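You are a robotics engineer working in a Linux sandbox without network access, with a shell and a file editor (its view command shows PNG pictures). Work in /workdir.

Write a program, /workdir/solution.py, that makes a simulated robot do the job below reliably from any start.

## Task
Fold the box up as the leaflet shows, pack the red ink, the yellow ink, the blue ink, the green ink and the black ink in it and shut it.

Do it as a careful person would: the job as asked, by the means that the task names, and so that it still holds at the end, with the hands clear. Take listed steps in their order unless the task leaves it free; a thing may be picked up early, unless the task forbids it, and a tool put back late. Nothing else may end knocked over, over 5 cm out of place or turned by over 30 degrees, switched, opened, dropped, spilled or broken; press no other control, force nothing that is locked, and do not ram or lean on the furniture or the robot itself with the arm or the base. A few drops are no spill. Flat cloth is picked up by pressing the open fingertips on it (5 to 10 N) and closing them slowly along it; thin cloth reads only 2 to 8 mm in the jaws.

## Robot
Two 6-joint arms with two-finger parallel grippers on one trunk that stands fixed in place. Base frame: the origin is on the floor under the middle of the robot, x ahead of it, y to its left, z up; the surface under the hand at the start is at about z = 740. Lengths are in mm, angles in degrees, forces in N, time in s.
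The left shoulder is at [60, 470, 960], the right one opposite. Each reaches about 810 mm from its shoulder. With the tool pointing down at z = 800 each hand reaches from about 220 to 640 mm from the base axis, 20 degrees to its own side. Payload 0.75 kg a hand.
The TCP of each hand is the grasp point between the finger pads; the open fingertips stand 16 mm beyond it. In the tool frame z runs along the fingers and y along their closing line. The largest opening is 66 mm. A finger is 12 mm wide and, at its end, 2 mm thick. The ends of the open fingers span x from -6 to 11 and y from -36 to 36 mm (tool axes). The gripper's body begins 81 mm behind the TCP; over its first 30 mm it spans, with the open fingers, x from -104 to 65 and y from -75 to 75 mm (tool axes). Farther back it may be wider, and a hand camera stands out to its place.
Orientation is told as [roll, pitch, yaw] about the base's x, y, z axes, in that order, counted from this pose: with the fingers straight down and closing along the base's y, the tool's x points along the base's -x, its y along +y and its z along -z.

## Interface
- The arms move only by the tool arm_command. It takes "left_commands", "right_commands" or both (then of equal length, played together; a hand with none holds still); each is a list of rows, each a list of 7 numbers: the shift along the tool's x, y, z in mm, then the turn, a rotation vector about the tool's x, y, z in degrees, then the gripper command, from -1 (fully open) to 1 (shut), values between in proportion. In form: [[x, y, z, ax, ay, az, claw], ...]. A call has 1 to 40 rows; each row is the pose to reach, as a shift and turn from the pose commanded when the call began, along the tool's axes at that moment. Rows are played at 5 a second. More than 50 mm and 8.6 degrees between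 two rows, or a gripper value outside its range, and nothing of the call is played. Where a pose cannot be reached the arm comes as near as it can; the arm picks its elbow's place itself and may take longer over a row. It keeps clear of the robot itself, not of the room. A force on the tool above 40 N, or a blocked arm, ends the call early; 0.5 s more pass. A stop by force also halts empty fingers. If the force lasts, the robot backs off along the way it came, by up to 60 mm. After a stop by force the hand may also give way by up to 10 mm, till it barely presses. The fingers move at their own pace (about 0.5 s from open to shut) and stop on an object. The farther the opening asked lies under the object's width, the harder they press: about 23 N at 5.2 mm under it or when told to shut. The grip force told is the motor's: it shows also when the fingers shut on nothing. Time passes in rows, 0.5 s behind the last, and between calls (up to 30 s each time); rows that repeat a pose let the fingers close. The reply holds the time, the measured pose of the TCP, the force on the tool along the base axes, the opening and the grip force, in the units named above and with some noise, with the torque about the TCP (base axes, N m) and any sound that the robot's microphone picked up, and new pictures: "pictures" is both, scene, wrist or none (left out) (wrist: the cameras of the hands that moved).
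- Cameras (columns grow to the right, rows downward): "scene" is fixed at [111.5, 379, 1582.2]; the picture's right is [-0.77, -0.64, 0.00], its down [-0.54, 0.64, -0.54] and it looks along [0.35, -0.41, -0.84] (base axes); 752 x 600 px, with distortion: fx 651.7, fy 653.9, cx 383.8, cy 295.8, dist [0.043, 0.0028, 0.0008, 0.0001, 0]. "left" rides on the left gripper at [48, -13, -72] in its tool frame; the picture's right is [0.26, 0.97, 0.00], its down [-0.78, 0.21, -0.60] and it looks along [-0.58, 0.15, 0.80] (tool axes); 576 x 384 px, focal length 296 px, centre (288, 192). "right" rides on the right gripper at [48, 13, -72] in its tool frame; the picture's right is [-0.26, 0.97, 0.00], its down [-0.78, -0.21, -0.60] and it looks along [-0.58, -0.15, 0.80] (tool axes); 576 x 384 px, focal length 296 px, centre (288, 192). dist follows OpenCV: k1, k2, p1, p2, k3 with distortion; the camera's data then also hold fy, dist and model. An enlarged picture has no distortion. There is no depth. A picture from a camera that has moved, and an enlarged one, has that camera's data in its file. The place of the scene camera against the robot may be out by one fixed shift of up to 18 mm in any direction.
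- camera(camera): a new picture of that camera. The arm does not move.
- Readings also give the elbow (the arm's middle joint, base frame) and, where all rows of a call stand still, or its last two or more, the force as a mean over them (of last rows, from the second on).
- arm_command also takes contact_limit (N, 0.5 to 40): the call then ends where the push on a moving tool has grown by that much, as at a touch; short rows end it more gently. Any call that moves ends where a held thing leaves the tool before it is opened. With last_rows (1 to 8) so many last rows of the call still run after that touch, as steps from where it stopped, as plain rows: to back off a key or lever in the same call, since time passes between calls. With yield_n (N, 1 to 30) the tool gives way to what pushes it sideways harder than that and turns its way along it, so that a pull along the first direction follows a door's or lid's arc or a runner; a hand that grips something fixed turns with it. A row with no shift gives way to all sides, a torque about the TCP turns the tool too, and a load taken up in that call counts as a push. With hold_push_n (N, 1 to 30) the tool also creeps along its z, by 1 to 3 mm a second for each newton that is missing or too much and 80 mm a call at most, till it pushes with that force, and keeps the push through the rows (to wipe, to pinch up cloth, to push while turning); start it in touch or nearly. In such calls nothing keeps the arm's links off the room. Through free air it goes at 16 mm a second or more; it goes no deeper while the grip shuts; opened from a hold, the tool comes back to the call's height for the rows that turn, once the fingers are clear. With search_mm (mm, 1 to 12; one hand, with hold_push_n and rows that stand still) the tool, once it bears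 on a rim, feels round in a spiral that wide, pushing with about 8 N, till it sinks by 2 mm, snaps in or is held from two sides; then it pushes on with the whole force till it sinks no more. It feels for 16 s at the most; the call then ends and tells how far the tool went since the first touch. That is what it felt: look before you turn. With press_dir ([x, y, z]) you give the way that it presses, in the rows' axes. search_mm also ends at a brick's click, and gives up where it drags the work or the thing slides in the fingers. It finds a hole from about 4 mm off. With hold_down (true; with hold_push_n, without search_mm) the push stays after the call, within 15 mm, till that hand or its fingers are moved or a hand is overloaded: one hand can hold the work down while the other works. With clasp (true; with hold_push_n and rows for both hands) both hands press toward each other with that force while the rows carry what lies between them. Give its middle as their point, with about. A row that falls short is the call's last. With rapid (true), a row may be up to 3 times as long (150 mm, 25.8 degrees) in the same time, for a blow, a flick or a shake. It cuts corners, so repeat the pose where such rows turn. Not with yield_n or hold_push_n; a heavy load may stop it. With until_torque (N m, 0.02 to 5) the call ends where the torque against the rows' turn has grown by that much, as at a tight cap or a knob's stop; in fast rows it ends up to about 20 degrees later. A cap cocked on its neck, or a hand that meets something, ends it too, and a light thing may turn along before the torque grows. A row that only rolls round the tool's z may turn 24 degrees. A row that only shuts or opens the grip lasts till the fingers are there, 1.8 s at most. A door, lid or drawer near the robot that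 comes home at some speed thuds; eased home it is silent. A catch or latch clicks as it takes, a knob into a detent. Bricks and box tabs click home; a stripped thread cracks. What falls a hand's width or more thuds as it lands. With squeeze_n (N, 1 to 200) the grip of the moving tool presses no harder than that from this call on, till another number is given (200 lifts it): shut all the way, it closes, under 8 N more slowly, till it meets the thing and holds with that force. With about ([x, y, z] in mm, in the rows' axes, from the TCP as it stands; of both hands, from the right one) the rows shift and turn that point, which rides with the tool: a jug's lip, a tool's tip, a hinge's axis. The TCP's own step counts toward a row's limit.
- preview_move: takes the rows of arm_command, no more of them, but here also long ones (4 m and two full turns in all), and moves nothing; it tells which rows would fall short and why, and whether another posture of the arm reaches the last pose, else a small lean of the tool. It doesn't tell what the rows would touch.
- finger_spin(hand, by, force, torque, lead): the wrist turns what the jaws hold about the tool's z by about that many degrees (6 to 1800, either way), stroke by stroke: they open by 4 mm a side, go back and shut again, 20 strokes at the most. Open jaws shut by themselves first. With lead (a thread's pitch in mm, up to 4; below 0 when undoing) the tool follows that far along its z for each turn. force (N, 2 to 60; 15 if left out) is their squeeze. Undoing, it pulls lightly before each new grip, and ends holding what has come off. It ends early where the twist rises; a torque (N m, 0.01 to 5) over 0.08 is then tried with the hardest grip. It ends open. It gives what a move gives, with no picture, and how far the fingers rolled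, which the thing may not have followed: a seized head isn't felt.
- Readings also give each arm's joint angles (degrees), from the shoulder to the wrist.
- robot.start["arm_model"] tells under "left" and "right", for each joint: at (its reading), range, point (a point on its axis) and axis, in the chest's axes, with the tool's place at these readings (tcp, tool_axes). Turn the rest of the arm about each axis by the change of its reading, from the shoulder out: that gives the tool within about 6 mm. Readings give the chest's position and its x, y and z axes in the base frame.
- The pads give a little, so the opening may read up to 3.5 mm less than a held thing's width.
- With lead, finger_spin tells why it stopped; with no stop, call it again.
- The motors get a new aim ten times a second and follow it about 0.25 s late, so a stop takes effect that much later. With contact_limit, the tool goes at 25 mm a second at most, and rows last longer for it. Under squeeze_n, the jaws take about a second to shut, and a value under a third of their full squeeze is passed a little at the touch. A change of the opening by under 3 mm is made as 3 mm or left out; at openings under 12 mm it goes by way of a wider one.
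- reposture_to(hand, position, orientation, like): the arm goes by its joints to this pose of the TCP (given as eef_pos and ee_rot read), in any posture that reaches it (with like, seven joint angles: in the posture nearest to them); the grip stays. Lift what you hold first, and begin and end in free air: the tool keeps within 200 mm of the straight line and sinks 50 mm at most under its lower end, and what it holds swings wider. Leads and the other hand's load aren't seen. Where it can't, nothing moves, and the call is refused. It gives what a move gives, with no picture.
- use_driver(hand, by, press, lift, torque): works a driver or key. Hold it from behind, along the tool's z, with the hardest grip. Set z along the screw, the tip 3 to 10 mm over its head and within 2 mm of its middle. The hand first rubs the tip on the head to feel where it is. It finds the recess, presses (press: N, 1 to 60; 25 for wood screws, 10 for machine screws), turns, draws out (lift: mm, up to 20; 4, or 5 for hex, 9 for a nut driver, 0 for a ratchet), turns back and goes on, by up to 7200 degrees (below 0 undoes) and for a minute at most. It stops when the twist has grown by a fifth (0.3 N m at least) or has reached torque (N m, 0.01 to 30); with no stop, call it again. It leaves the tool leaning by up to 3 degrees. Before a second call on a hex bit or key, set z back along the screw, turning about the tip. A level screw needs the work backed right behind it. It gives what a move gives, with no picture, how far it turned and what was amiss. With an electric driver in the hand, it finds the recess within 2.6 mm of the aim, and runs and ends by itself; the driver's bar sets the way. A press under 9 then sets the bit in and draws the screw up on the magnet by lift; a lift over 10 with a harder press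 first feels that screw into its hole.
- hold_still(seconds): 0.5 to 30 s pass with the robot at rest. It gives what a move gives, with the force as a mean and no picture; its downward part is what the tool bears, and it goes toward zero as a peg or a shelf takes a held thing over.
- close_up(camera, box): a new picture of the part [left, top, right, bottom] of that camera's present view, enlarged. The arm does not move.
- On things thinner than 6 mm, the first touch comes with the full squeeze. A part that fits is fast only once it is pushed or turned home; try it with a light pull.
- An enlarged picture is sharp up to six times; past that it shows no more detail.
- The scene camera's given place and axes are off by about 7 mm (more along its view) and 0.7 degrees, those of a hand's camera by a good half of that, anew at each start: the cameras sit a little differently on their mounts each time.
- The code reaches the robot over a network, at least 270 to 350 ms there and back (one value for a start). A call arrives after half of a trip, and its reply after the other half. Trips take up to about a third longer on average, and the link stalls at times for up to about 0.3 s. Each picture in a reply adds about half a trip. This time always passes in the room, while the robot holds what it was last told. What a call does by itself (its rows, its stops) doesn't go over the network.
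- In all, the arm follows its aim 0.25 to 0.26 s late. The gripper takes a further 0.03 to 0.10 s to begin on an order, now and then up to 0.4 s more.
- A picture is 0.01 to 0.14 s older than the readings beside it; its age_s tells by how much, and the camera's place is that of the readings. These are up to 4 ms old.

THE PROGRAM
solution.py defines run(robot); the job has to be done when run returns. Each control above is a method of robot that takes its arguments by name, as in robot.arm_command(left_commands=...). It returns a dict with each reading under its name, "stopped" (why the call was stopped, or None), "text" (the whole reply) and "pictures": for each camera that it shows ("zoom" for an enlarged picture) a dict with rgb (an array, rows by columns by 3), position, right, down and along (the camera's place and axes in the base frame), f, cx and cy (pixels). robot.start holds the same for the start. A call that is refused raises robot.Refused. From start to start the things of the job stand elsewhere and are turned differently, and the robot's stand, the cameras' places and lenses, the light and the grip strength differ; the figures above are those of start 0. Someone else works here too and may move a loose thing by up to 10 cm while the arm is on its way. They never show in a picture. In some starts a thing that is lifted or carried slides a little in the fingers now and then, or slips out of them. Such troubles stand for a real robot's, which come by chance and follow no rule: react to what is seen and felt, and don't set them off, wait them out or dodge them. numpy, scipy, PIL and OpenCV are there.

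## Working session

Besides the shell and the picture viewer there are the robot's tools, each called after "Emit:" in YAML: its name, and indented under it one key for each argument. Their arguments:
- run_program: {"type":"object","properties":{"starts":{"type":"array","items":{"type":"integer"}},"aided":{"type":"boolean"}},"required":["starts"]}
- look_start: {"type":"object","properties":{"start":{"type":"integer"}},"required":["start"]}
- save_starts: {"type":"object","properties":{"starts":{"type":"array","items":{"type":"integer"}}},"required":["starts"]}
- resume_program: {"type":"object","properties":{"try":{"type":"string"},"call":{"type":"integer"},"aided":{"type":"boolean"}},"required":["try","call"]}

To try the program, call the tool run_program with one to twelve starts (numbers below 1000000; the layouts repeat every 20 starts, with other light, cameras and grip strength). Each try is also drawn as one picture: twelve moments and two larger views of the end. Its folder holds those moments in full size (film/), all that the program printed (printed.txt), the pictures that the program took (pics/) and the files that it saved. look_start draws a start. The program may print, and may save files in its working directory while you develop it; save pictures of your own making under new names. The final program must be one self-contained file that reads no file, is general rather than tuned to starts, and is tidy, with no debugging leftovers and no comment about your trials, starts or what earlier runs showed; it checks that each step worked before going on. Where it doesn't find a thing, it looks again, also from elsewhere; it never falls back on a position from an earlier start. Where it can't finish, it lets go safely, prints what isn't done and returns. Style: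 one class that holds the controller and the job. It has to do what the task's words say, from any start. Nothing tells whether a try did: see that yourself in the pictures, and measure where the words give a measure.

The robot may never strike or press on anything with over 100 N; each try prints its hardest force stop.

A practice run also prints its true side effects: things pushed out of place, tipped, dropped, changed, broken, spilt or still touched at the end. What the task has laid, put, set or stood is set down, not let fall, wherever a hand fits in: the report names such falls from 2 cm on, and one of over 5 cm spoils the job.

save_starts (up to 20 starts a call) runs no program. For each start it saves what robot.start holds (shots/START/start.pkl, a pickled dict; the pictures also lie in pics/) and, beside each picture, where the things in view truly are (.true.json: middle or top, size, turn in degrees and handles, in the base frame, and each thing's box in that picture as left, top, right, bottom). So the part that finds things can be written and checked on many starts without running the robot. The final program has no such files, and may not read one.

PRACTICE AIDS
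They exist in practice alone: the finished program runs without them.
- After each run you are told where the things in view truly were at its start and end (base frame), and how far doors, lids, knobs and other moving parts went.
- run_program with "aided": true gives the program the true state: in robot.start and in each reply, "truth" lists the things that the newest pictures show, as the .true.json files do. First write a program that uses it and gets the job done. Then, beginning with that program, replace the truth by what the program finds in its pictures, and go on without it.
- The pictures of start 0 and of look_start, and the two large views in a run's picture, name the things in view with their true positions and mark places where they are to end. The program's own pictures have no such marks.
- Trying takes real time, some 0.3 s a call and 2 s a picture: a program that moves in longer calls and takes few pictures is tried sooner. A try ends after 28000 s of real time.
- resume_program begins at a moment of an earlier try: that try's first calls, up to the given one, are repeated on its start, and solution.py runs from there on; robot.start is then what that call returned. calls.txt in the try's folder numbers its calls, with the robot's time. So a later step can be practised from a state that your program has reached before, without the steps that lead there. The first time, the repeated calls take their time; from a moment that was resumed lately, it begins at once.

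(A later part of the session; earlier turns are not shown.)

```bash
cd /workdir/dev; ls; wc -l parts/*; cat parts/60*
```

```text
an.py
build.py
con.py
core.py
dall
data11.py
dry.py
e1.py
e2.py
ed.py
geom.py
harness.py
harness_v1.py
lg.py
lib0.py
model.py
o1.py
o2.py
o3.py
o4.py
o5.py
opt.py
parts
parts_v1
parts_v2
parts_v3
parts_v4
parts_v5
rolls.py
sag.py
sag2.py
sag3.py
sag4.py
sag5.py
shots.py
t1.py
t_cal.py
t_cal2.py
t_cal3.py
t_cal4.py
t_ink.py
t_ink2.py
t_reach.py
t_track.py
tail.py
top.py
tr.py
x1.py
x2.py
x3.py
x4.py
x5.py
x6.py
x7.py
x8.py
x9.py
xl.py
xlid.py
xs.py
   178 parts/00_head.py
   112 parts/05_blank.py
   257 parts/10_arm.py
    77 parts/20_cam.py
   144 parts/30_calib.py
   140 parts/40_track.py
    99 parts/45_inks.py
   120 parts/50_hold.py
   189 parts/60_fold.py
   104 parts/65_lid.py
   167 parts/70_pack.py
   101 parts/75_shut.py
    98 parts/90_job.py
  1786 total

    # ---------------------------------------------------------------- folding the tray

    def scoop(self, hand, name, station, width, attitude, top, prying, setting, sway=0.0):
        """Pries a flat panel off the table with one finger, bends it past its place and lets the crease set.

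        `prying` tells how far the panel is lifted by its edge before the finger goes under it, and the push on that edge."""
        _, origin, way, _ = PANELS[name]
        frame = pose(np.column_stack([[*way, 0], np.cross(UP, [*way, 0]), UP]), [*np.where(np.abs(way) > 0, origin, station), 0])
        lever, radius, (pry, push) = 2.0 + 150.0 / width, width - 15, prying

        def point(x, z, push=0.0, lift=0.0):
            leaning = turn(frame[:3, 1], sway * ramp(z, 60.0, 85.0))
            return self.at(pose(leaning, apply(frame, [x, 0, z])) @ attitude, FULL_OPEN, frame[:3, :3] @ [-push, 0, lift])

        def arc(distance, angle, inward=0.0, onward=0.0):
            c, s = np.cos(np.radians(angle)), np.sin(np.radians(angle))
            return point(distance * c, low + distance * s, inward * c + onward * s, onward * c - inward * s)

        self.travel(hand, point(width + 14, 50).pose, FULL_OPEN)
        self.check_box()
        self.move(hand, point(width + 9, 8), point(width + 9, 0, lift=-2), step=9)
        low = (inverse(self.box) @ self.where(hand) @ inverse(attitude))[2, 3]
        self.trace(hand, "down", frame, attitude)
        if self.angles.get(name, 0.0) < 12:
            self.move(hand, point(width + 9, low, 2, -3), point(width - 1, low, 4, -3), point(width - 1, low, push, -3), step=3)
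            self.trace(hand, "in", frame, attitude)
            self.move(hand, *[arc(width - 1, a, push, min(lever, 0.5 * a)) for a in np.linspace(0, pry, int(pry / 2.2))], step=6)
            self.trace(hand, "pried", frame, attitude)
            self.wait(1.5)
            self.move(hand, arc(width, pry - 2), arc(width + 10, pry - 6), point(width + 8, 8), point(width + 8, low + 1), step=9)
            self.trace(hand, "popped", frame, attitude)
        self.move(hand, point(width - 4, low + 1, 1), point(width - 5, low + 1, 4), step=5)
        self.trace(hand, "under", frame, attitude)
        self.move(hand, *[arc(np.interp(a, [0, 50], [width - 6, radius]), a, np.interp(a, [30, 70, 105, 130], [5, 0, 0, 4]),
                              lever * np.interp(a, [70, 130], [1, 1.6])) for a in np.linspace(7, top, int(top / 7))], step=12)
        self.trace(hand, "top", frame, attitude)
        self.wait(setting)
        self.move(hand, *[arc(radius, a) for a in np.linspace(top, 90, 5)], point(0.8 * radius, radius + 4), point(0.9 * radius, radius + 37), step=14)
        self.move(hand, self.rise(hand, 130))
        self.find_box(name)

    def fold_side(self, side):
        """Stands a side up with the right hand while the left holds the floor down."""
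        name, spot = SIDES[side] + " side", (-4, -52)
        self.stand_by()
        if self.holding["left"] == spot and not self.lies_at(name, 8.0):
            self.slide(["left"], self.station(name), 13.0)
            self.find_box()
        self.bring(name)
        if not self.holding["left"]:
            self.stand_by()
        self.hold("left", spot, facing(108, 50), (7 * side, 0, -22), 48.0)
        if side < 0:
            self.scoop("right", name, 30, 48.3, scooping((-1, 0), 15), 148, (26, 13), 15)
        else:
            self.scoop("right", name, 42, 48.3, scooping((1, 0), 14, 3, 15), 142, (26, 13), 15)

    def hold_for_ears(self, side):
        spot = (-30, -160) if side > 0 else (45, -160)
        self.bring("near side" if side > 0 else "far ears")
        if self.holding["left"] != spot:
            self.stand_by()
        self.hold("left", spot, facing(80, 50, -90), (0, 0, -16))

    def fold_ear(self, side, end):
        """Sweeps an ear round into the box with a fingertip of the right hand, low down, and lets the crease set."""
        wall, ear = SIDES[side] + " side", f"{SIDES[side]} {ENDS[end]} ear"
        finger, opening, top = 1 if side < 0 < end else -1, 34.0, 140.0

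        def point(angle, push=0.0, gap=0.0, lift=0.0):
            panel = panel_poses({wall: np.interp(angle, [0, 70], [min(self.angles[wall], 82), 76]), ear: angle})[ear]
            facing_panel = panel_poses({wall: 80.0, ear: np.clip(angle, 15, 125)})[ear]
            attitude = pose(facing_panel[:3, :3]) @ aim([0, 0, 0], [-side, 0, 0.1], [0, 0, finger]) @ shift(y=finger * opening / 2)
            touch = self.at(shift(*apply(panel, [side * (104.0 + lift), end * 112.0, -gap - 1.0])) @ attitude, opening, push * panel[:3, 2])
            return touch._replace(pose=self.within_reach("right", touch.pose)) if lift else touch

        self.hold_for_ears(side)
        self.travel("right", point(0, gap=20, lift=60).pose, opening, 110)
        self.check_box()
        self.move("right", point(0, gap=20, lift=50), point(0, gap=18, lift=5), point(0, gap=2), *[point(a, 3) for a in np.linspace(10, 40, 4)], step=10)
        self.move("right", *[point(a, 3) for a in np.linspace(50, top, 10)], step=12)
        self.trace("right", "ear")
        self.wait(SETTING_TIME)
        self.move("right", *[point(a) for a in np.linspace(top - 15, 85, 4)], point(85, gap=14), point(85, gap=14, lift=60), step=16)
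        self.move("right", self.rise("right", 130))
        self.find_box(ear, wall)

    def nudge_side(self, side):
        """Pushes a side upright, so that it comes to rest as high as its crease lets it."""
        attitude = scooping((side, 0), 12)
        self.hold_for_ears(side)
        self.travel("right", self.box @ shift(side * 128, 0, 36) @ attitude, FULL_OPEN)
        self.move("right", self.at(shift(side * 91, 0, 36) @ attitude, None, (-3 * side, 0, 0)), step=8)
        self.trace("right", "nudged")
        self.wait(2)
        self.move("right", self.at(shift(side * 115, 0, 36) @ attitude), self.rise("right", 120), step=12)
        self.find_box(SIDES[side] + " side")

    def wait_in_front(self):
        self.travel("left", self.box @ shift(0, -200, 150) @ facing(90, 60), FULL_OPEN)

    def hold_for_front(self, station):
        """Holds the floor down with the right hand, at a station."""
        if self.holding["right"] != (0, 20):
            self.wait_in_front()
        self.hold("right", (0, 20), facing(270, 48, 90), (0, 0, -12))
        if not self.lies_at(station, 20.0):
            self.slide(["right"], self.station(station))

    def raise_front(self):
        """Scoops the front wall up with the left hand."""
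        if self.angles.get("front wall", 0.0) < 5:
            self.bring("front wall")
        self.hold_for_front("front wall")
        self.lean_on("right", (0, -4, -18))
        self.scoop("left", "front wall", 0, 101.7, scooping((0, -1), 17), 88, (34, self.vary(6, 8, 10)), SETTING_TIME, 18)

    def straddle(self, y, z, opening, lean=0.0, force=(0.0, 0.0, 0.0)):
        """A waypoint for the left hand astride the front wall, from the place of its inner fingertip."""
        return self.at(shift(48, y, z) @ scooping((0, -1), lean, opening=opening) @ shift(y=opening), opening, force)

    def jaws(self, wall, top, inner, lean, opening, push=0.0, gap=0.0, along=30.0):
        """A waypoint with the left hand's inner fingertip on the inner wall, for the three creases' angles."""
        panel = panel_poses(dict(zip(ROLL, (wall, top, inner))))["inner wall"]
        return self.straddle(*apply(panel, [0, -127.0 - along, -gap])[1:], opening, lean, push * panel[:3, 2])

    def meet_inner_wall(self, lean, opening):
        """Brings the left hand's inner fingertip up to the inner wall, as that stands now."""
        near = lambda: self.jaws(*[self.angles.get(name, 0.0) for name in ROLL], lean, opening, 0, 8, 28)
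        self.travel("left", shift(y=30) @ near().pose, opening, 140)
        self.check_box()
        self.move("left", near(), step=8)

    def crease_wall_top(self):
        """Bends the front wall at its top. One finger of the right hand holds the floor down, and the other backs the wall."""
        if not self.lies_at("roll", 20.0):
            self.hold_for_front("roll")
        self.wait_in_front()
        self.hold("right", (0, -65), facing(270, 38, 90) @ shift(y=18), (0, -5, -20), 36.0)
        self.meet_inner_wall(42, 16)
        self.move("left", *[self.jaws(*w) for w in BENDING if w[1] > self.angles.get("wall top", 0.0)], step=6)
        self.trace("left", "bent")
        self.wait(SETTING_TIME)
        self.move("left", self.jaws(55, 30, 5, 34, 16, 0, 4, 22), self.jaws(44, 25, 5, 34, 16, 0, 20), self.rise("left", 130), step=10)
        self.angles.update({"wall top": 32.0, "inner wall": 4.0})
        self.find_box("wall top")

    def roll_front(self):
        """Rolls the front wall over the ears between the left hand's fingers and wipes it down till its tabs click."""
        self.hold_for_front("roll")
        self.lean_on("right", (0, -4, -18))
        way = [w for w in ROLLING if sum(w[:3]) > sum(self.angles.get(name, 0.0) for name in ROLL) + 8 or w[0] > 82]
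        self.meet_inner_wall(*way[0][3:5])
        self.move("left", *[self.jaws(*w) for w in way[:-3]], step=6)
        self.trace("left", "half")
        self.move("left", *[self.jaws(*w) for w in way[-3:]], step=6)
        self.trace("left", "rolled")
        attitude, self.holding["right"] = facing(275, 48, 90), (0, 62)
        self.move("right", self.target("right"), *[self.at(shift(0, y, z) @ attitude) for y, z in ((40, 15), (62, 12), (62, 5))],
                  self.at(shift(0, 62, 5) @ attitude, None, (0, 0, -9)), step=10)
        self.wipe_tabs_home()
        self.let_go("left")
        self.let_go("right")
        self.find_box(*ROLL[:1 if self.clicks else 3])
        if self.angles["front wall"] < 80:
            self.clicks, self.set_creases = 0, set()

    def wipe_tabs_home(self):
        """Pinches the rolled wall and wipes its inner side down, harder each time, till both tabs have clicked."""
        self.holding["left"], grasp = "wall", [self.straddle(*w) for w in PINCHING]
        for _ in range(4):
            with suppress(Stopped):
                self.move("left", *grasp, step=5)
                self.lean_on("right", (0, 0, -3))
                self.wait(1)
                self.trace("left", "pinched")
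                if self.reading["left_opening"] > 18:
                    return
                for force in (10, 16, 22):
                    if self.clicks < 2:
                        self.move("left", self.straddle(-67, 5, 2, 0, (0, -5, -force)))
                        self.wait(1)
                        self.trace("left", f"wiped {force}")
            if self.clicks < 2:
                self.move("left", self.straddle(-67, 5, 2), self.straddle(-58, 7, 20), self.straddle(-58, 14, 20), step=5)
            if self.clicks >= 2:
                return
            grasp = [self.straddle(-66, 14, 2)]
```

```bash
cd /workdir/dev; cat parts/00* parts/05* parts/10* parts/50*
```

```text
"""Folds a roll-end mailer box from its flat blank, packs five ink pots in it and shuts it."""
from collections import Counter, namedtuple
from contextlib import suppress
from itertools import product

import cv2
import numpy as np
from scipy.ndimage import gaussian_filter, map_coordinates
from scipy.optimize import least_squares, minimize
from scipy.spatial import cKDTree
from scipy.spatial.transform import Rotation

HANDS = ("left", "right")
OTHER = {"left": "right", "right": "left"}
UP = np.array([0.0, 0.0, 1.0])

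# Arm: link lengths (mm); joint limits, how far a pose may ask for more, the easy range, and the lag that friction causes (degrees).
UPPER_ARM = np.array([59.55, 0.0, 300.0])
FOREARM = 300.0
WRIST_TO_TCP = 199.7
JOINT_LOW = np.array([-170.0, -100.0, 16.0, -171.0, -101.0, -171.0])
JOINT_HIGH = np.array([170.0, 68.0, 174.0, 171.0, 122.0, 171.0])
JOINT_SLACK = np.array([0.0, 0.0, 0.0, 0.0, 0.0, 20.0])
EASY_LOW = np.array([-165.0, -95.0, 36.0, -105.0, 14.0, -166.0])
EASY_HIGH = np.array([165.0, 67.0, 169.0, 105.0, 117.0, 166.0])
JOINT_SIGN = {"left": np.array([-1, 1, 1, -1, 1, -1]), "right": np.ones(6)}
JOINT_LAG = np.array([0.13, 0.44, 0.3, 0.14, 0.27, 0.13])
JOINT_STIFFNESS = np.array([200.0, 240.0, 300.0, 150.0, 200.0, 20.0])
NOMINAL_TOOL = np.array([[1, 0, 0, 2.3], [0, 1, 0, 0], [0, 0, 1, 16.0], [0, 0, 0, 1]])
FULL_OPEN = 66.0
CARD = 3.0
POT_RADIUS, POT_HEIGHT = 21.0, 21.0
# How high a pot is carried: over the other pots, and over the box's walls.
LOW_CARRY, HIGH_CARRY = 36.0, 68.0
SETTING_TIME = 7.0
LEAFLET_LEAN = 25.0
# The table's colour as logarithms of red, green and blue over green.
TABLE_TINT = np.array([-0.16, 0.0, -0.13])
# The part of the table in the arms' reach, as a grid of points.
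MAP_STEP = 2.0
TABLE_MAP = np.stack(np.meshgrid(np.arange(180, 760, MAP_STEP), np.arange(-420, 420, MAP_STEP), 0.0, indexing="ij"), -1)[:, :, 0]
INKS = ("red", "yellow", "blue", "green", "black")
# Where a hand looks at the blank from: swivel, dip, roll and distance.
BLANK_LOOKOUTS = ((0, 70, 0, 230), (35, 55, 60, 170), (-40, 60, -70, 170), (0, 45, 100, 150), (20, 75, -100, 130), (-25, 50, 20, 120))
# Where a hand looks for the pots from: x, y and the azimuth of its fingers.
INK_LOOKOUTS = (("left", 430, 90, -70), ("left", 480, 200, -20), ("left", 400, -60, -80), ("left", 330, 150, -110), ("right", 440, -130, 60))
# Where the box's floor lies for each stage of the work, so that both arms reach what they need.
STATIONS = {"far side": (360, -180), "near side": (424, -175), "far ears": (355, -205), "front wall": (345, -185),
            "roll": (340, -100), "lid": (365, -80)}

# A pose of the fingertips, with the opening to have there and the force to push with.
Waypoint = namedtuple("Waypoint", "pose opening force", defaults=(None, (0.0, 0.0, 0.0)))


def unit(v):
    v = np.asarray(v, float)
    return v / np.linalg.norm(v)


def turn(axis, degrees):
    """Rotation matrix about an axis (0, 1, 2 or a vector)."""
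    x, y, z = np.eye(3)[axis] if np.isscalar(axis) else unit(axis)
    cross = np.array([[0, -z, y], [z, 0, -x], [-y, x, 0]])
    a = np.radians(degrees)
    return np.eye(3) + np.sin(a) * cross + (1 - np.cos(a)) * cross @ cross


def pose(rotation=None, position=(0, 0, 0)):
    m = np.eye(4)
    if rotation is not None:
        m[:3, :3] = rotation
    m[:3, 3] = position
    return m


def shift(x=0.0, y=0.0, z=0.0):
    return pose(None, (x, y, z))


def small_pose(v):
    """Pose from a shift (mm) and a rotation vector (degrees)."""
    return pose(Rotation.from_rotvec(v[3:6], degrees=True).as_matrix(), v[:3])


def hinge(point, axis, degrees):
    r = turn(axis, degrees)
    return pose(r, np.asarray(point) - r @ point)


def inverse(m):
    return pose(m[:3, :3].T, -m[:3, :3].T @ m[:3, 3])


def apply(m, points):
    return np.asarray(points, float) @ m[:3, :3].T + m[:3, 3]


def rotation_vector(r):
    return Rotation.from_matrix(r[:3, :3]).as_rotvec(degrees=True)


def blend(a, b, s):
    r = Rotation.from_rotvec(s * rotation_vector(inverse(a) @ b), degrees=True).as_matrix()
    return pose(a[:3, :3] @ r, a[:3, 3] + s * (b[:3, 3] - a[:3, 3]))


def aim(position, along, closing):
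    """Hand pose from the fingertips' place, the way they point and their closing line."""
    z = unit(along)
    y = unit(np.asarray(closing, float) - z * (z @ closing))
    return pose(np.column_stack([np.cross(y, z), y, z]), position)


def heading(azimuth, dip):
    """Unit vector at an azimuth, pointing down by dip degrees."""
    a, d = np.radians([azimuth, dip])
    return np.array([np.cos(a) * np.cos(d), np.sin(a) * np.cos(d), -np.sin(d)])


def facing(azimuth, dip, roll=0.0):
    """Hand attitude with the fingers along a heading; without roll they close along a level line."""
    return aim([0, 0, 0], heading(azimuth, dip), heading(azimuth + 90, 0)) @ pose(turn(2, roll))


def scooping(way, lean, tilt=0.0, twist=0.0, opening=FULL_OPEN):
    """Hand pose with one open fingertip at the origin, its inner face turned against `way` and up by `lean`."""
    inward = -turn(2, twist) @ [*way, 0.0]
    face = turn(np.cross(inward, UP), lean) @ inward
    along = turn(face, tilt) @ turn(np.cross(inward, UP), lean) @ -UP
    return aim([0, 0, 0], along, -face) @ shift(y=-opening / 2)


def block(low, high, spacing=8.0):
    """Points that fill a block."""
    axes = [np.linspace(a, b, 2 + int(abs(b - a) / spacing)) for a, b in zip(low, high)]
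    return np.stack(np.meshgrid(*axes), -1).reshape(-1, 3)


def hand_shape(opening):
    """Points on the fingers and the body of a hand, from the point between the fingertips."""
    fingers = [(x, side * (opening / 2 + y), -back) for side in (-1, 1) for back in np.arange(0, 76, 4.0)
               for x in np.linspace(-4.8 - 0.34 * back, 4.8 + 0.3 * back, 3 + int(back / 12)) for y in (0.09 * back, 2.7 + 0.31 * back)]
    return np.vstack([fingers, block((-24, -75, -125), (20, 75, -97), 14), block((-22, -opening / 2 - 22, -97), (20, opening / 2 + 22, -75), 14),
                      block((-107, -24, -152), (-60, 24, -108), 16), block((20, -25, -110), (64, 25, -84), 14), block((-32, -36, -235), (28, 36, -150), 20)])


def clearance(tree, hand_pose, shape, enough):
    """How far a hand stays from the points of a search tree, up to `enough` mm."""
    return min(tree.query(apply(hand_pose, shape), distance_upper_bound=enough)[0].min(), enough)


def ramp(value, low, high):
    return np.clip((value - low) / (high - low), 0, 1)


def correlation(a, b):
    a, b = a - a.mean(), b - b.mean()
    return a @ b / np.sqrt((a @ a) * (b @ b) + 1e-9)


def yaw_of(m):
    return np.degrees(np.arctan2(m[1, 0], m[0, 0]))


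def wrap(degrees):
    return (degrees + 180.0) % 360.0 - 180.0


class GiveUp(Exception):
    """A step cannot be finished."""


class OutOfReach(GiveUp):
    """A planned pose lies outside the arm's range."""


class Stopped(GiveUp):
    """The robot ended a move early."""


# The blank, lying flat. Origin: under the middle of its floor; y runs from the front to the lid.
HALF_OUTLINE = np.array([
    (0, -173.2), (33, -173.2), (34.8, -176.2), (66.3, -176.2), (68, -173.2), (86, -173.2), (89, -126.4), (89, -120.8),
    (93, -120.8), (93, -75.5), (92, -71.5), (92, -69), (95, -69), (95, -128.7), (127.8, -128.7), (138, -109), (138, -69),
    (139.8, -69), (139.8, 69), (138, 69), (138, 104.5), (128, 124.3), (95, 124.3), (95, 69), (91.5, 69), (91.5, 120.9),
    (87.6, 120.9), (87.6, 127), (95, 128.5), (105.5, 136), (117, 150.5), (127.3, 171), (127.3, 232), (87.6, 247),
    (87.6, 254.5), (82.5, 254.5), (70.7, 293.9)])
OUTLINE = np.vstack([HALF_OUTLINE, (HALF_OUTLINE * [-1, 1])[:0:-1]])
SLOTS = [np.array([(a, -63.6), (b, -63.6), (b, -68.2), (a, -68.2)]) for a, b in ((32, 69), (-69, -32))]


def edge_points(polygons, spacing, shortest=8.0):
    """Points along the polygons' sides, on the card's upper face, and the outward normals there."""
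    points, normals = [], []
    for polygon in polygons:
        for a, b in zip(polygon, np.roll(polygon, -1, 0)):
            length = np.linalg.norm(b - a)
            if length >= shortest:
                way = (b - a) / length
                for s in np.linspace(2.5, length - 2.5, max(2, int(length / spacing))):
                    points.append([*(a + way * s), CARD])
                    normals.append([way[1], -way[0], 0.0])
    return np.array(points), np.array(normals)


def mirrored(half):
    return np.vstack([half, (np.array(half) * [-1, 1])[::-1]])


def side_panels(name, s):
    flip = lambda points: (np.array(points, float) * [s, 1])[::s]
    return {
        f"{name} side": ("floor", (91.5 * s, 0), (s, 0), flip([(91.5, -69), (139.8, -69), (139.8, 69), (91.5, 69)])),
        f"{name} front ear": (f"{name} side", (116 * s, -68), (0, -1), flip([(95, -68), (95, -128.7), (127.8, -128.7), (138, -109), (138, -68)])),
        f"{name} back ear": (f"{name} side", (116 * s, 68), (0, 1), flip([(95, 68), (138, 68), (138, 104.5), (128, 124.3), (95, 124.3)])),
        f"{name} wing": ("lid", (86.7 * s, 200), (s, 0), flip([(86.7, 127), (95, 128.5), (105.5, 136), (117, 150.5), (127.3, 171), (127.3, 232), (86.7, 247)])),
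    }


# Each panel: its parent, a point on its crease, the way it extends from there, and its outline.
PANELS = {
    "floor": (None, (0, 0), (1, 0), mirrored([(91.5, -71.5), (91.5, 71.5)])),
    "front wall": ("floor", (0, -71.5), (0, -1), mirrored([(93, -119.6), (93, -71.5)])),
    "wall top": ("front wall", (0, -119.6), (0, -1), mirrored([(89, -126.4), (89, -119.6)])),
    "inner wall": ("wall top", (0, -126.4), (0, -1), mirrored([(33, -173.2), (34.8, -176.2), (66.3, -176.2), (68, -173.2), (86, -173.2), (89, -126.4)])),
    "back wall": ("floor", (0, 71.5), (0, 1), mirrored([(91.5, 71.5), (91.5, 119.5)])),
    "lid": ("back wall", (0, 119.5), (0, 1), mirrored([(86.7, 119.5), (86.7, 253)])),
    "flap": ("lid", (0, 253), (0, 1), mirrored([(82.9, 253), (70.7, 293.9)])),
    **side_panels("near", 1), **side_panels("far", -1)}


def panel_poses(angles):
    """Where each panel lies in the box's frame, for the creases' angles (0 where none is given)."""
    poses = {"floor": np.eye(4)}
    for name, (parent, point, way, _) in PANELS.items():
        if parent:
            poses[name] = poses[parent] @ hinge([*point, CARD / 2], np.cross([*way, 0], UP), angles.get(name, 0.0))
    return poses


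def panel_map():
    """The flat blank at one pixel to the millimetre, with each panel's number."""
    image = np.full((2 * MAP_CENTRE, 2 * MAP_CENTRE), -1, np.int16)
    for number, (_, _, _, outline) in enumerate(PANELS.values()):
        cv2.fillPoly(image, [np.round(outline + MAP_CENTRE).astype(np.int32)], number)
    return image


def panel_edges():
    """Points on all panels' edges, their outward normals, their panels and the creases they lie on (else 0)."""
    rows = []
    for number, (name, (_, _, _, outline)) in enumerate(PANELS.items()):
        points, normals = edge_points([outline] + SLOTS * (name == "floor"), 4.0, 4.5)
        points[:, 2], crease = CARD / 2, np.zeros(len(points), int)
        for other, (child, (parent, point, way, shape)) in enumerate(PANELS.items()):
            if parent and name in (parent, child):
                along = np.array([way[1], way[0]])
                crease[(np.abs((points[:, :2] - point) @ way) < 1.5) & (points[:, :2] @ along > (shape @ along).min())
                       & (points[:, :2] @ along < (shape @ along).max())] = other
        rows.append((points, normals, np.full(len(points), number), crease))
    return [np.concatenate(column) for column in zip(*rows)]


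def moved_by(name):
    """The creases that a panel hangs on."""
    return [name] + moved_by(PANELS[name][0]) if PANELS[name][0] else []


MAP_CENTRE = 300
PANEL_MAP = panel_map()
EDGE_POINTS, EDGE_NORMALS, EDGE_PANELS, EDGE_CREASES = panel_edges()
CREASES = list(PANELS)[1:]
RANGES = {"back wall": (0, 98), "lid": (-11, 100), "front wall": (0, 98)}
HANGS_ON = np.array([[crease in moved_by(name) for crease in CREASES] for name in PANELS])
SIDES, ENDS = {1: "near", -1: "far"}, {1: "back", -1: "front"}
# The angles of the tray's creases once the tabs are in their slots.
LOCKED = {"front wall": 90.0, "wall top": 82.0, "inner wall": 98.0, "near side": 89.0, "far side": 89.0, "near front ear": 90.0, "far front ear": 90.0}

# The left hand's ways in bending and rolling the front wall: these creases' angles, its lean, opening and push,
# its gap to the card, and how far along the inner wall it bears.
ROLL = ("front wall", "wall top", "inner wall")
BENDING = ((54, 3, 2, 42, 16, 1, 4, 22), (60, 11, 7, 40, 16, 6, 3, 20), (60, 26, 10, 38, 16, 8, 3, 19), (60, 42, 12, 36, 16, 8, 3, 19),
           (60, 60, 14, 34, 16, 8, 2, 19))
ROLLING = ((56, 40, 7, 30, 38, 1, 3), (64, 52, 10, 28, 42, 2, 3), (68, 66, 12, 25, 48, 4, 2), (73, 80, 13, 22, 54, 5, 1),
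           (81, 90, 16, 18, 54, 5), (84, 94, 35, 12, 48, 6), (86, 94, 58, 6, 40, 6))
# And on from there till it pinches the wall: its inner fingertip's y and z, its opening, lean and force.
PINCHING = ((-44, 21, 40, 3, (0, -2, 0)), (-39, 14, 40, 0, (0, 2, -3)), (-39, 7, 40, 0, (0, 0, -1)), (-48, 7, 30, 0, (0, -3, 0)),
            (-56, 7, 19, 0, (0, -2, 0)), (-64, 7, 2))
# The pots' places in the box.
SEATS = ((42, 28), (-42, 28), (42, -26), (-42, -26), (0, 1))


class InkBoxPacker:
    """The controller of both arms and the job."""

    def __init__(self, robot):
        self.robot = robot
        self.reading = robot.start
        chest = np.array(robot.start["chest position"])
        self.shoulder = {h: chest + robot.start["arm_model"][h]["point"][1] for h in HANDS}
        self.offset = {h: np.zeros(6) for h in HANDS}
        self.tool = {h: NOMINAL_TOOL for h in HANDS}
        self.mount = {h: inverse(self.read_tcp(h)) @ self.camera_pose(robot.start["pictures"][h]) for h in HANDS}
        self.command = {h: self.read_tcp(h) for h in HANDS}
        self.goal = {h: self.read_joints(h) for h in HANDS}
        self.lead = {h: np.zeros(6) for h in HANDS}
        self.force = {h: np.zeros(3) for h in HANDS}
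        self.opening = {h: FULL_OPEN for h in HANDS}
        self.scene = {k: v for k, v in robot.start["pictures"]["scene"].items() if k != "rgb"}
        self.scene_pose = self.camera_pose(self.scene)
        self.balance = {camera: (0.02, np.zeros(3, np.float32)) for camera in (*HANDS, "scene")}
        self.table, self.leaflet = 740.0, (560.0, 160.0)
        self.box, self.angles, self.set_creases = None, {}, set()
        self.holding, self.wall_grip = {h: None for h in HANDS}, None
        self.inks, self.packed, self.clicks, self.tries = {}, set(), 0, Counter()
        self.bare = np.zeros(TABLE_MAP.shape[:2], np.uint8)

    # ---------------------------------------------------------------- kinematics

    def read_tcp(self, hand):
        r = Rotation.from_euler("xyz", self.reading[hand + "_ee_rot"], degrees=True).as_matrix()
        return pose(r @ np.diag([-1.0, 1.0, -1.0]), self.reading[hand + "_eef_pos"])
< truncated lines 323-408 >
...count:
                q = self.joints_for(hand, blend(here, point.pose, s), q)
                rows.append((q, opening + s * wider, force + s * harder))
            here, (_, opening, force) = point.pose, rows[-1]
        return rows

    def plan_swing(self, hand, target, opening=None):
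        """Rows straight through joint space to the target, for long moves in free air."""
        start, end, count = self.goal[hand], self.posture(hand, target), 1
        while True:
            qs = [start + (end - start) * i / count for i in range(count + 1)]
            tcps = [self.links(hand, q)[2] for q in qs]
            ways = [inverse(a) @ b for a, b in zip(tcps, tcps[1:])]
            excess = max(max(np.linalg.norm(w[:3, 3]) / 28.0, np.linalg.norm(rotation_vector(w)) / 6.0) for w in ways)
            excess = max(excess, np.abs(end - start).max() / count / 10.0)
            if excess <= 1.0:
                return [(q, self.opening[hand] if opening is None else opening, np.zeros(3)) for q in qs[1:]]
            count = max(count + 1, int(count * excess))

    def posture(self, hand, target):
        """Joint angles for a pose, with the wrist bent downward."""
        q = self.solve_joints(hand, target @ inverse(self.tool[hand]), np.array([0, 0, 0, 0, 90.0, 0]))
        if q is None:
            raise OutOfReach(f"the {hand} hand cannot reach {np.round(target[:3, 3])}")
        if q[4] < 0:
            q[3:] = wrap(q[3:] * [1, -1, 1] + [180, 0, 180])
        return self.joints_for(hand, target, q)

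    def play(self, plans, **options):
        """Plays planned rows, with each joint aimed ahead by its sag, lag and strain."""
        count = max(len(rows) for rows in plans.values())
        plans = {h: rows + rows[-1:] * (count - len(rows)) for h, rows in plans.items()}
        for first in range(0, count, 40):
            commands = {}
            for hand, rows in plans.items():
                origin, commands[hand + "_commands"] = inverse(self.command[hand]), []
                for q, opening, force in rows[first:first + 40]:
                    sag, lag = self.give(hand, q)
                    aimed = q + self.strain(hand, q, force)
                    change = aimed - self.goal[hand] - self.strain(hand, self.goal[hand], self.force[hand])
                    self.lead[hand] = np.clip(self.lead[hand] + 3.0 * change, -lag, lag)
                    self.goal[hand], self.opening[hand], self.force[hand] = q, opening, force
                    wanted = self.links(hand, aimed + self.lead[hand] - sag)[2]
                    way = inverse(self.command[hand]) @ wanted
                    length = max(1.0, np.linalg.norm(way[:3, 3]) / 46.0, np.linalg.norm(rotation_vector(way)) / 8.0)
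                    self.command[hand] = blend(self.command[hand], wanted, 1.0 / length)
                    row = origin @ self.command[hand]
                    claw = float(np.clip(1.0 - 2.0 * opening / FULL_OPEN, -1.0, 1.0))
                    commands[hand + "_commands"].append([*map(float, row[:3, 3]), *map(float, rotation_vector(row)), claw])
            self.note(self.robot.arm_command(**commands, **options))
            if self.reading["stopped"] or "short by" in self.reading["text"]:
                for hand in HANDS:
                    self.goal[hand], self.command[hand], self.force[hand] = self.read_joints(hand), self.read_tcp(hand), np.zeros(3)
                raise Stopped(self.reading["stopped"] or "a row fell short")

    def move(self, hand, *waypoints, step=24.0, **options):
        return self.play({hand: self.plan(hand, waypoints, step)}, **options)

    def swing(self, hand, target, opening=None):
        return self.play({hand: self.plan_swing(hand, target, opening)})

    def glide(self, hand, places, target):
        """Takes the fingertips through places to a pose, with the wrist's joints turning evenly all the way."""
        start, end = self.goal[hand], self.posture(hand, target)
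        path = np.array([self.target(hand)[:3, 3], *places, target[:3, 3]])
        lengths = np.r_[0.0, np.cumsum(np.linalg.norm(np.diff(path, axis=0), axis=1))]
        count, rows = 1 + int(max(lengths[-1] / 16.0, np.abs(end - start).max() / 4.5)), []
        for s in np.arange(1, count + 1) / count:
            q, place = start + s * (end - start), [np.interp(s * lengths[-1], lengths, column) for column in path.T]
            q[:3] = least_squares(lambda arm: self.hand_at(hand, np.r_[arm, q[3:]])[:3, 3] - place, q[:3], bounds=(JOINT_LOW[:3], JOINT_HIGH[:3])).x
            rows.append((q, self.opening[hand], np.zeros(3)))
        return self.play({hand: rows})

    def grip(self, hand, opening, rows=3, **options):
        return self.play({hand: [(self.goal[hand], opening, self.force[hand])] * rows}, **options)

    def wait(self, seconds):
        self.note(self.robot.hold_still(seconds=seconds))

    def note(self, reply):
        """Keeps a reply's readings, and takes the tray as locked once its tabs are heard to click."""
        self.reading = reply
        clicks = sum(line.count("click") for line in reply["text"].splitlines() if line.startswith("heard"))
        if clicks and self.holding["left"] == "wall":
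            self.clicks, self.set_creases = self.clicks + clicks, set(LOCKED)
            self.angles.update(LOCKED)

    def anchor(self, hand):
        """Sends the arm to its goal as an absolute pose, so that the pose which rows count from is known."""
        q = self.goal[hand] - self.give(hand, self.goal[hand])[0]
        self.command[hand], self.lead[hand] = self.links(hand, q)[2], np.zeros(6)
        angles = Rotation.from_matrix(self.command[hand][:3, :3] @ np.diag([-1.0, 1.0, -1.0])).as_euler("xyz", degrees=True)
        self.note(self.robot.reposture_to(hand=hand, position=self.command[hand][:3, 3].tolist(), orientation=angles.tolist(),
                                          like=np.insert(q * JOINT_SIGN[hand], 2, 0.0).tolist()))

    def within_reach(self, hand, target):
        """The pose, drawn toward the shoulder as far as the arm needs it to be."""
        wrist = apply(target @ inverse(self.tool[hand]), [0, 0, -WRIST_TO_TCP]) - self.shoulder[hand]
        excess = np.hypot(*wrist[:2]) - np.sqrt(max(592.0**2 - wrist[2] ** 2, 1.0))
        return shift(*(-max(excess, 0.0) * unit(wrist[:2]))) @ target

    def at_ease(self, hand, target):
        """Whether the arm reaches a pose with room to spare and with its wrist well bent."""
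        try:
            q = self.posture(hand, target)
        except OutOfReach:
            return False
        return np.all(q > EASY_LOW) and np.all(q < EASY_HIGH)

    def raised(self, hand, target, height):
        """The pose lifted to a height over the table."""
        lift = self.table + height - target[2, 3]
        return self.within_reach(hand, shift(z=lift) @ target) if lift > 0 else target

    def rise(self, hand, height):
        return Waypoint(self.raised(hand, self.target(hand), height))

    def travel(self, hand, target, opening=None, height=120.0):
        """Takes a hand up, over and down to a pose."""
        self.let_go(hand)
        if self.target(hand)[2, 3] < self.table + height - 10:
            self.move(hand, self.rise(hand, height))
        self.swing(hand, self.raised(hand, target, height), opening)
        if self.table + height > target[2, 3] + 1:
            self.move(hand, target)
        self.check_arrival(hand)

    def check_arrival(self, hand):
        """Makes sure that a hand in free air is where it was sent."""
        for _ in range(2):
            if np.linalg.norm((self.where(hand) - self.target(hand))[:3, 3]) < 12.0:
                return
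            self.wait(1)
        raise GiveUp(f"the {hand} hand has not arrived")

    def park(self, hand):
        """Takes a hand out to its own side, clear of the work."""
        target = shift(330, np.sign(self.shoulder[hand][1]) * 430, self.table + 260) @ facing(0, 90)
        if np.linalg.norm(self.target(hand)[:3, 3] - target[:3, 3]) > 30:
            self.travel(hand, target, FULL_OPEN, 190)

    # ---------------------------------------------------------------- holding and sliding the box

    def at(self, local, opening=None, force=(0.0, 0.0, 0.0)):
        """A waypoint from a pose and a force in the box's frame."""
        return Waypoint(self.box @ local, opening, self.box[:3, :3] @ force)

    def station(self, name):
        return pose(turn(2, 180), [*STATIONS[name], self.table])

    def obstacles(self, skip=None, panels=True):
        """A search tree over the robot's stand, the leaflet, the pots and the box's standing panels."""
        leaning = shift(*self.leaflet, self.table) @ pose(turn(1, LEAFLET_LEAN))
        parts = [block((100, -500, 800), (182, 400, 835), 14), apply(leaning, block((-4, -520, 0), (-4, 8, 330), 10))]
        for name, panel in panel_poses(self.angles).items() if panels else ():
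            cells = np.argwhere(PANEL_MAP[::3, ::3] == list(PANELS).index(name))[:, ::-1] * 3 - MAP_CENTRE
            points = apply(panel, np.c_[cells, np.full(len(cells), CARD / 2)])
            parts.append(apply(self.box, points[points[:, 2] > 6]))
        ring = np.array([heading(a, 0) * r + z * UP for a in range(0, 360, 12) for r, z in ((POT_RADIUS, 10), (POT_RADIUS, POT_HEIGHT), (12, POT_HEIGHT))])
        parts += [spot + ring for colour, spot in self.inks.items() if colour != skip]
        return cKDTree(np.vstack(parts))

    def meets_leaflet(self, hand_pose, shape):
        x, y, z = (apply(hand_pose, shape) - [*self.leaflet, self.table]).T
        return np.any((y < 2.0) & (x > z * np.tan(np.radians(LEAFLET_LEAN)) - 2.0))

    def hold(self, hand, spot, attitude, force, opening=0.0):
        """Presses the fingertips on a flat part of the box. Set apart, they also keep it from turning."""
        touch = shift(*spot, CARD + 2) @ attitude
        if self.holding[hand] != spot:
            self.travel(hand, self.box @ shift(z=70) @ touch, opening)
            self.check_box()
            self.holding[hand] = spot
            self.move(hand, self.at(shift(z=20) @ touch), step=16)
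            self.move(hand, self.at(touch), self.at(touch, force=(0, 0, force[2])), step=8)
        self.lean_on(hand, force)

    def lean_on(self, hand, force):
        self.move(hand, Waypoint(self.target(hand), None, self.box[:3, :3] @ force))

    def let_go(self, hand):
        """Lifts a hand straight up off the box, if it holds it."""
        if self.holding[hand] == "wall":
            self.move(hand, self.target(hand))
            self.grip(hand, max(26.0, self.reading[hand + "_opening"] + 14), 4)
        if self.holding[hand]:
            self.move(hand, self.target(hand), self.rise(hand, 20), step=10)
            self.move(hand, self.rise(hand, 60), self.rise(hand, 120))
        self.holding[hand] = None

    def stand_by(self):
        self.travel("right", self.within_reach("right", self.box @ shift(40, 140, 150) @ facing(270, 65, 0)), FULL_OPEN, 130)

    def slide(self, hands, goal, force=12.0):
        """Drags the box to a pose with the hands that hold it down."""
        spots = {h: apply(inverse(self.box), self.where(h)[:3, 3]) for h in hands}
        turned = {h: (goal @ inverse(self.box) if self.opening[h] else np.eye(4)) @ self.target(h) for h in hands}
        lag = {h: np.zeros(3) for h in hands}
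        for _ in range(3):
            plans = {}
            for hand in hands:
                here = self.target(hand)
                end = np.r_[(apply(goal, spots[hand]) + lag[hand])[:2], here[2, 3]]
                pull = 5.0 * unit(end - here[:3, 3] + 1e-6)
                plans[hand] = [Waypoint(here, None, -force * UP)]
                plans[hand] += [Waypoint(blend(here, pose(turned[hand][:3, :3], end), s), None, pull - force * UP) for s in np.linspace(0.1, 1, 10)]
                plans[hand].append(Waypoint(plans[hand][-1].pose, None, -force * UP))
            self.play({h: self.plan(h, plans[h], 40.0) for h in hands})
            short = {h: (apply(goal, spots[h]) - self.where(h)[:3, 3]) * [1, 1, 0] for h in hands}
            if max(np.linalg.norm(v) for v in short.values()) < 4.0:
                break
            lag = {h: np.clip(lag[h] + short[h], -12, 12) for h in hands}
        self.place_box(shift(*-np.mean(list(short.values()), 0)) @ goal)

    def dragging_attitude(self, hand, spot, goal):
        """The steepest roomy attitude, in the box's frame, at which a hand can hold a spot all the way to a goal; or None."""
        tree, shape, options = self.obstacles(panels=False), hand_shape(0.0), []
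        inward = -np.sign(self.shoulder[hand][1])
        for azimuth, dip in product(range(100, 20, -15), (60, 54, 48, 42, 36)):
            attitude = facing(inward * azimuth, dip)
            poses = [shift(*apply(blend(self.box, goal, s), [*spot, CARD])) @ attitude for s in (0.0, 0.5, 1.0)]
            if all(self.at_ease(hand, p) and self.at_ease(hand, shift(z=70) @ p) for p in poses):
                room = min(clearance(tree, p, shape, 20.0) for p in poses)
                options.append((room + 0.2 * dip + 0.03 * azimuth, pose(self.box[:3, :3].T) @ attitude))
        return max(options, key=lambda option: option[0])[1] if options else None

    def drag(self, station, choices):
        """Drags the box toward a station as far as it goes at once, by the first choice of spots that the hands reach."""
        for spots, share in product(choices, (1.0, 0.5)):
            goal = blend(self.box, station, share)
            if len(spots) == 1:
                goal[:3, :3] = self.box[:3, :3]
            attitudes = {hand: self.dragging_attitude(hand, spot, goal) for hand, spot in spots.items()}
            if all(attitude is not None for attitude in attitudes.values()):
                break
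        else:
            raise OutOfReach("no hand reaches the box")
        for hand, spot in spots.items():
            self.hold(hand, spot, attitudes[hand], (0, 0, -11))
            too_deep = np.clip((self.where(hand) - self.target(hand))[2, 3] - 1.0, 0.0, 4.0)
            self.move(hand, Waypoint(shift(z=too_deep) @ self.target(hand), None, self.force[hand]))
        self.slide(list(spots), goal, 14.0)
        self.let_go("right")
        self.let_go("left")
        self.find_box()

    def lies_at(self, name, slack=14.0):
        way = inverse(self.box) @ self.station(name)
        return np.linalg.norm(way[:2, 3]) < slack and abs(yaw_of(way)) < slack / 3.0

    def bring(self, name):
        """Drags the box with both hands to a station, with its front to the left."""
        for _ in range(4):
            if self.lies_at(name):
                return
            self.stand_by()
            self.let_go("left")
            self.drag(self.station(name), ({"left": (0, -140), "right": (0, 130)}, {"right": (0, 20)}, {"left": (0, -50)}))
        if not self.lies_at(name, 25.0):
            raise GiveUp("the box does not slide to its place")
```

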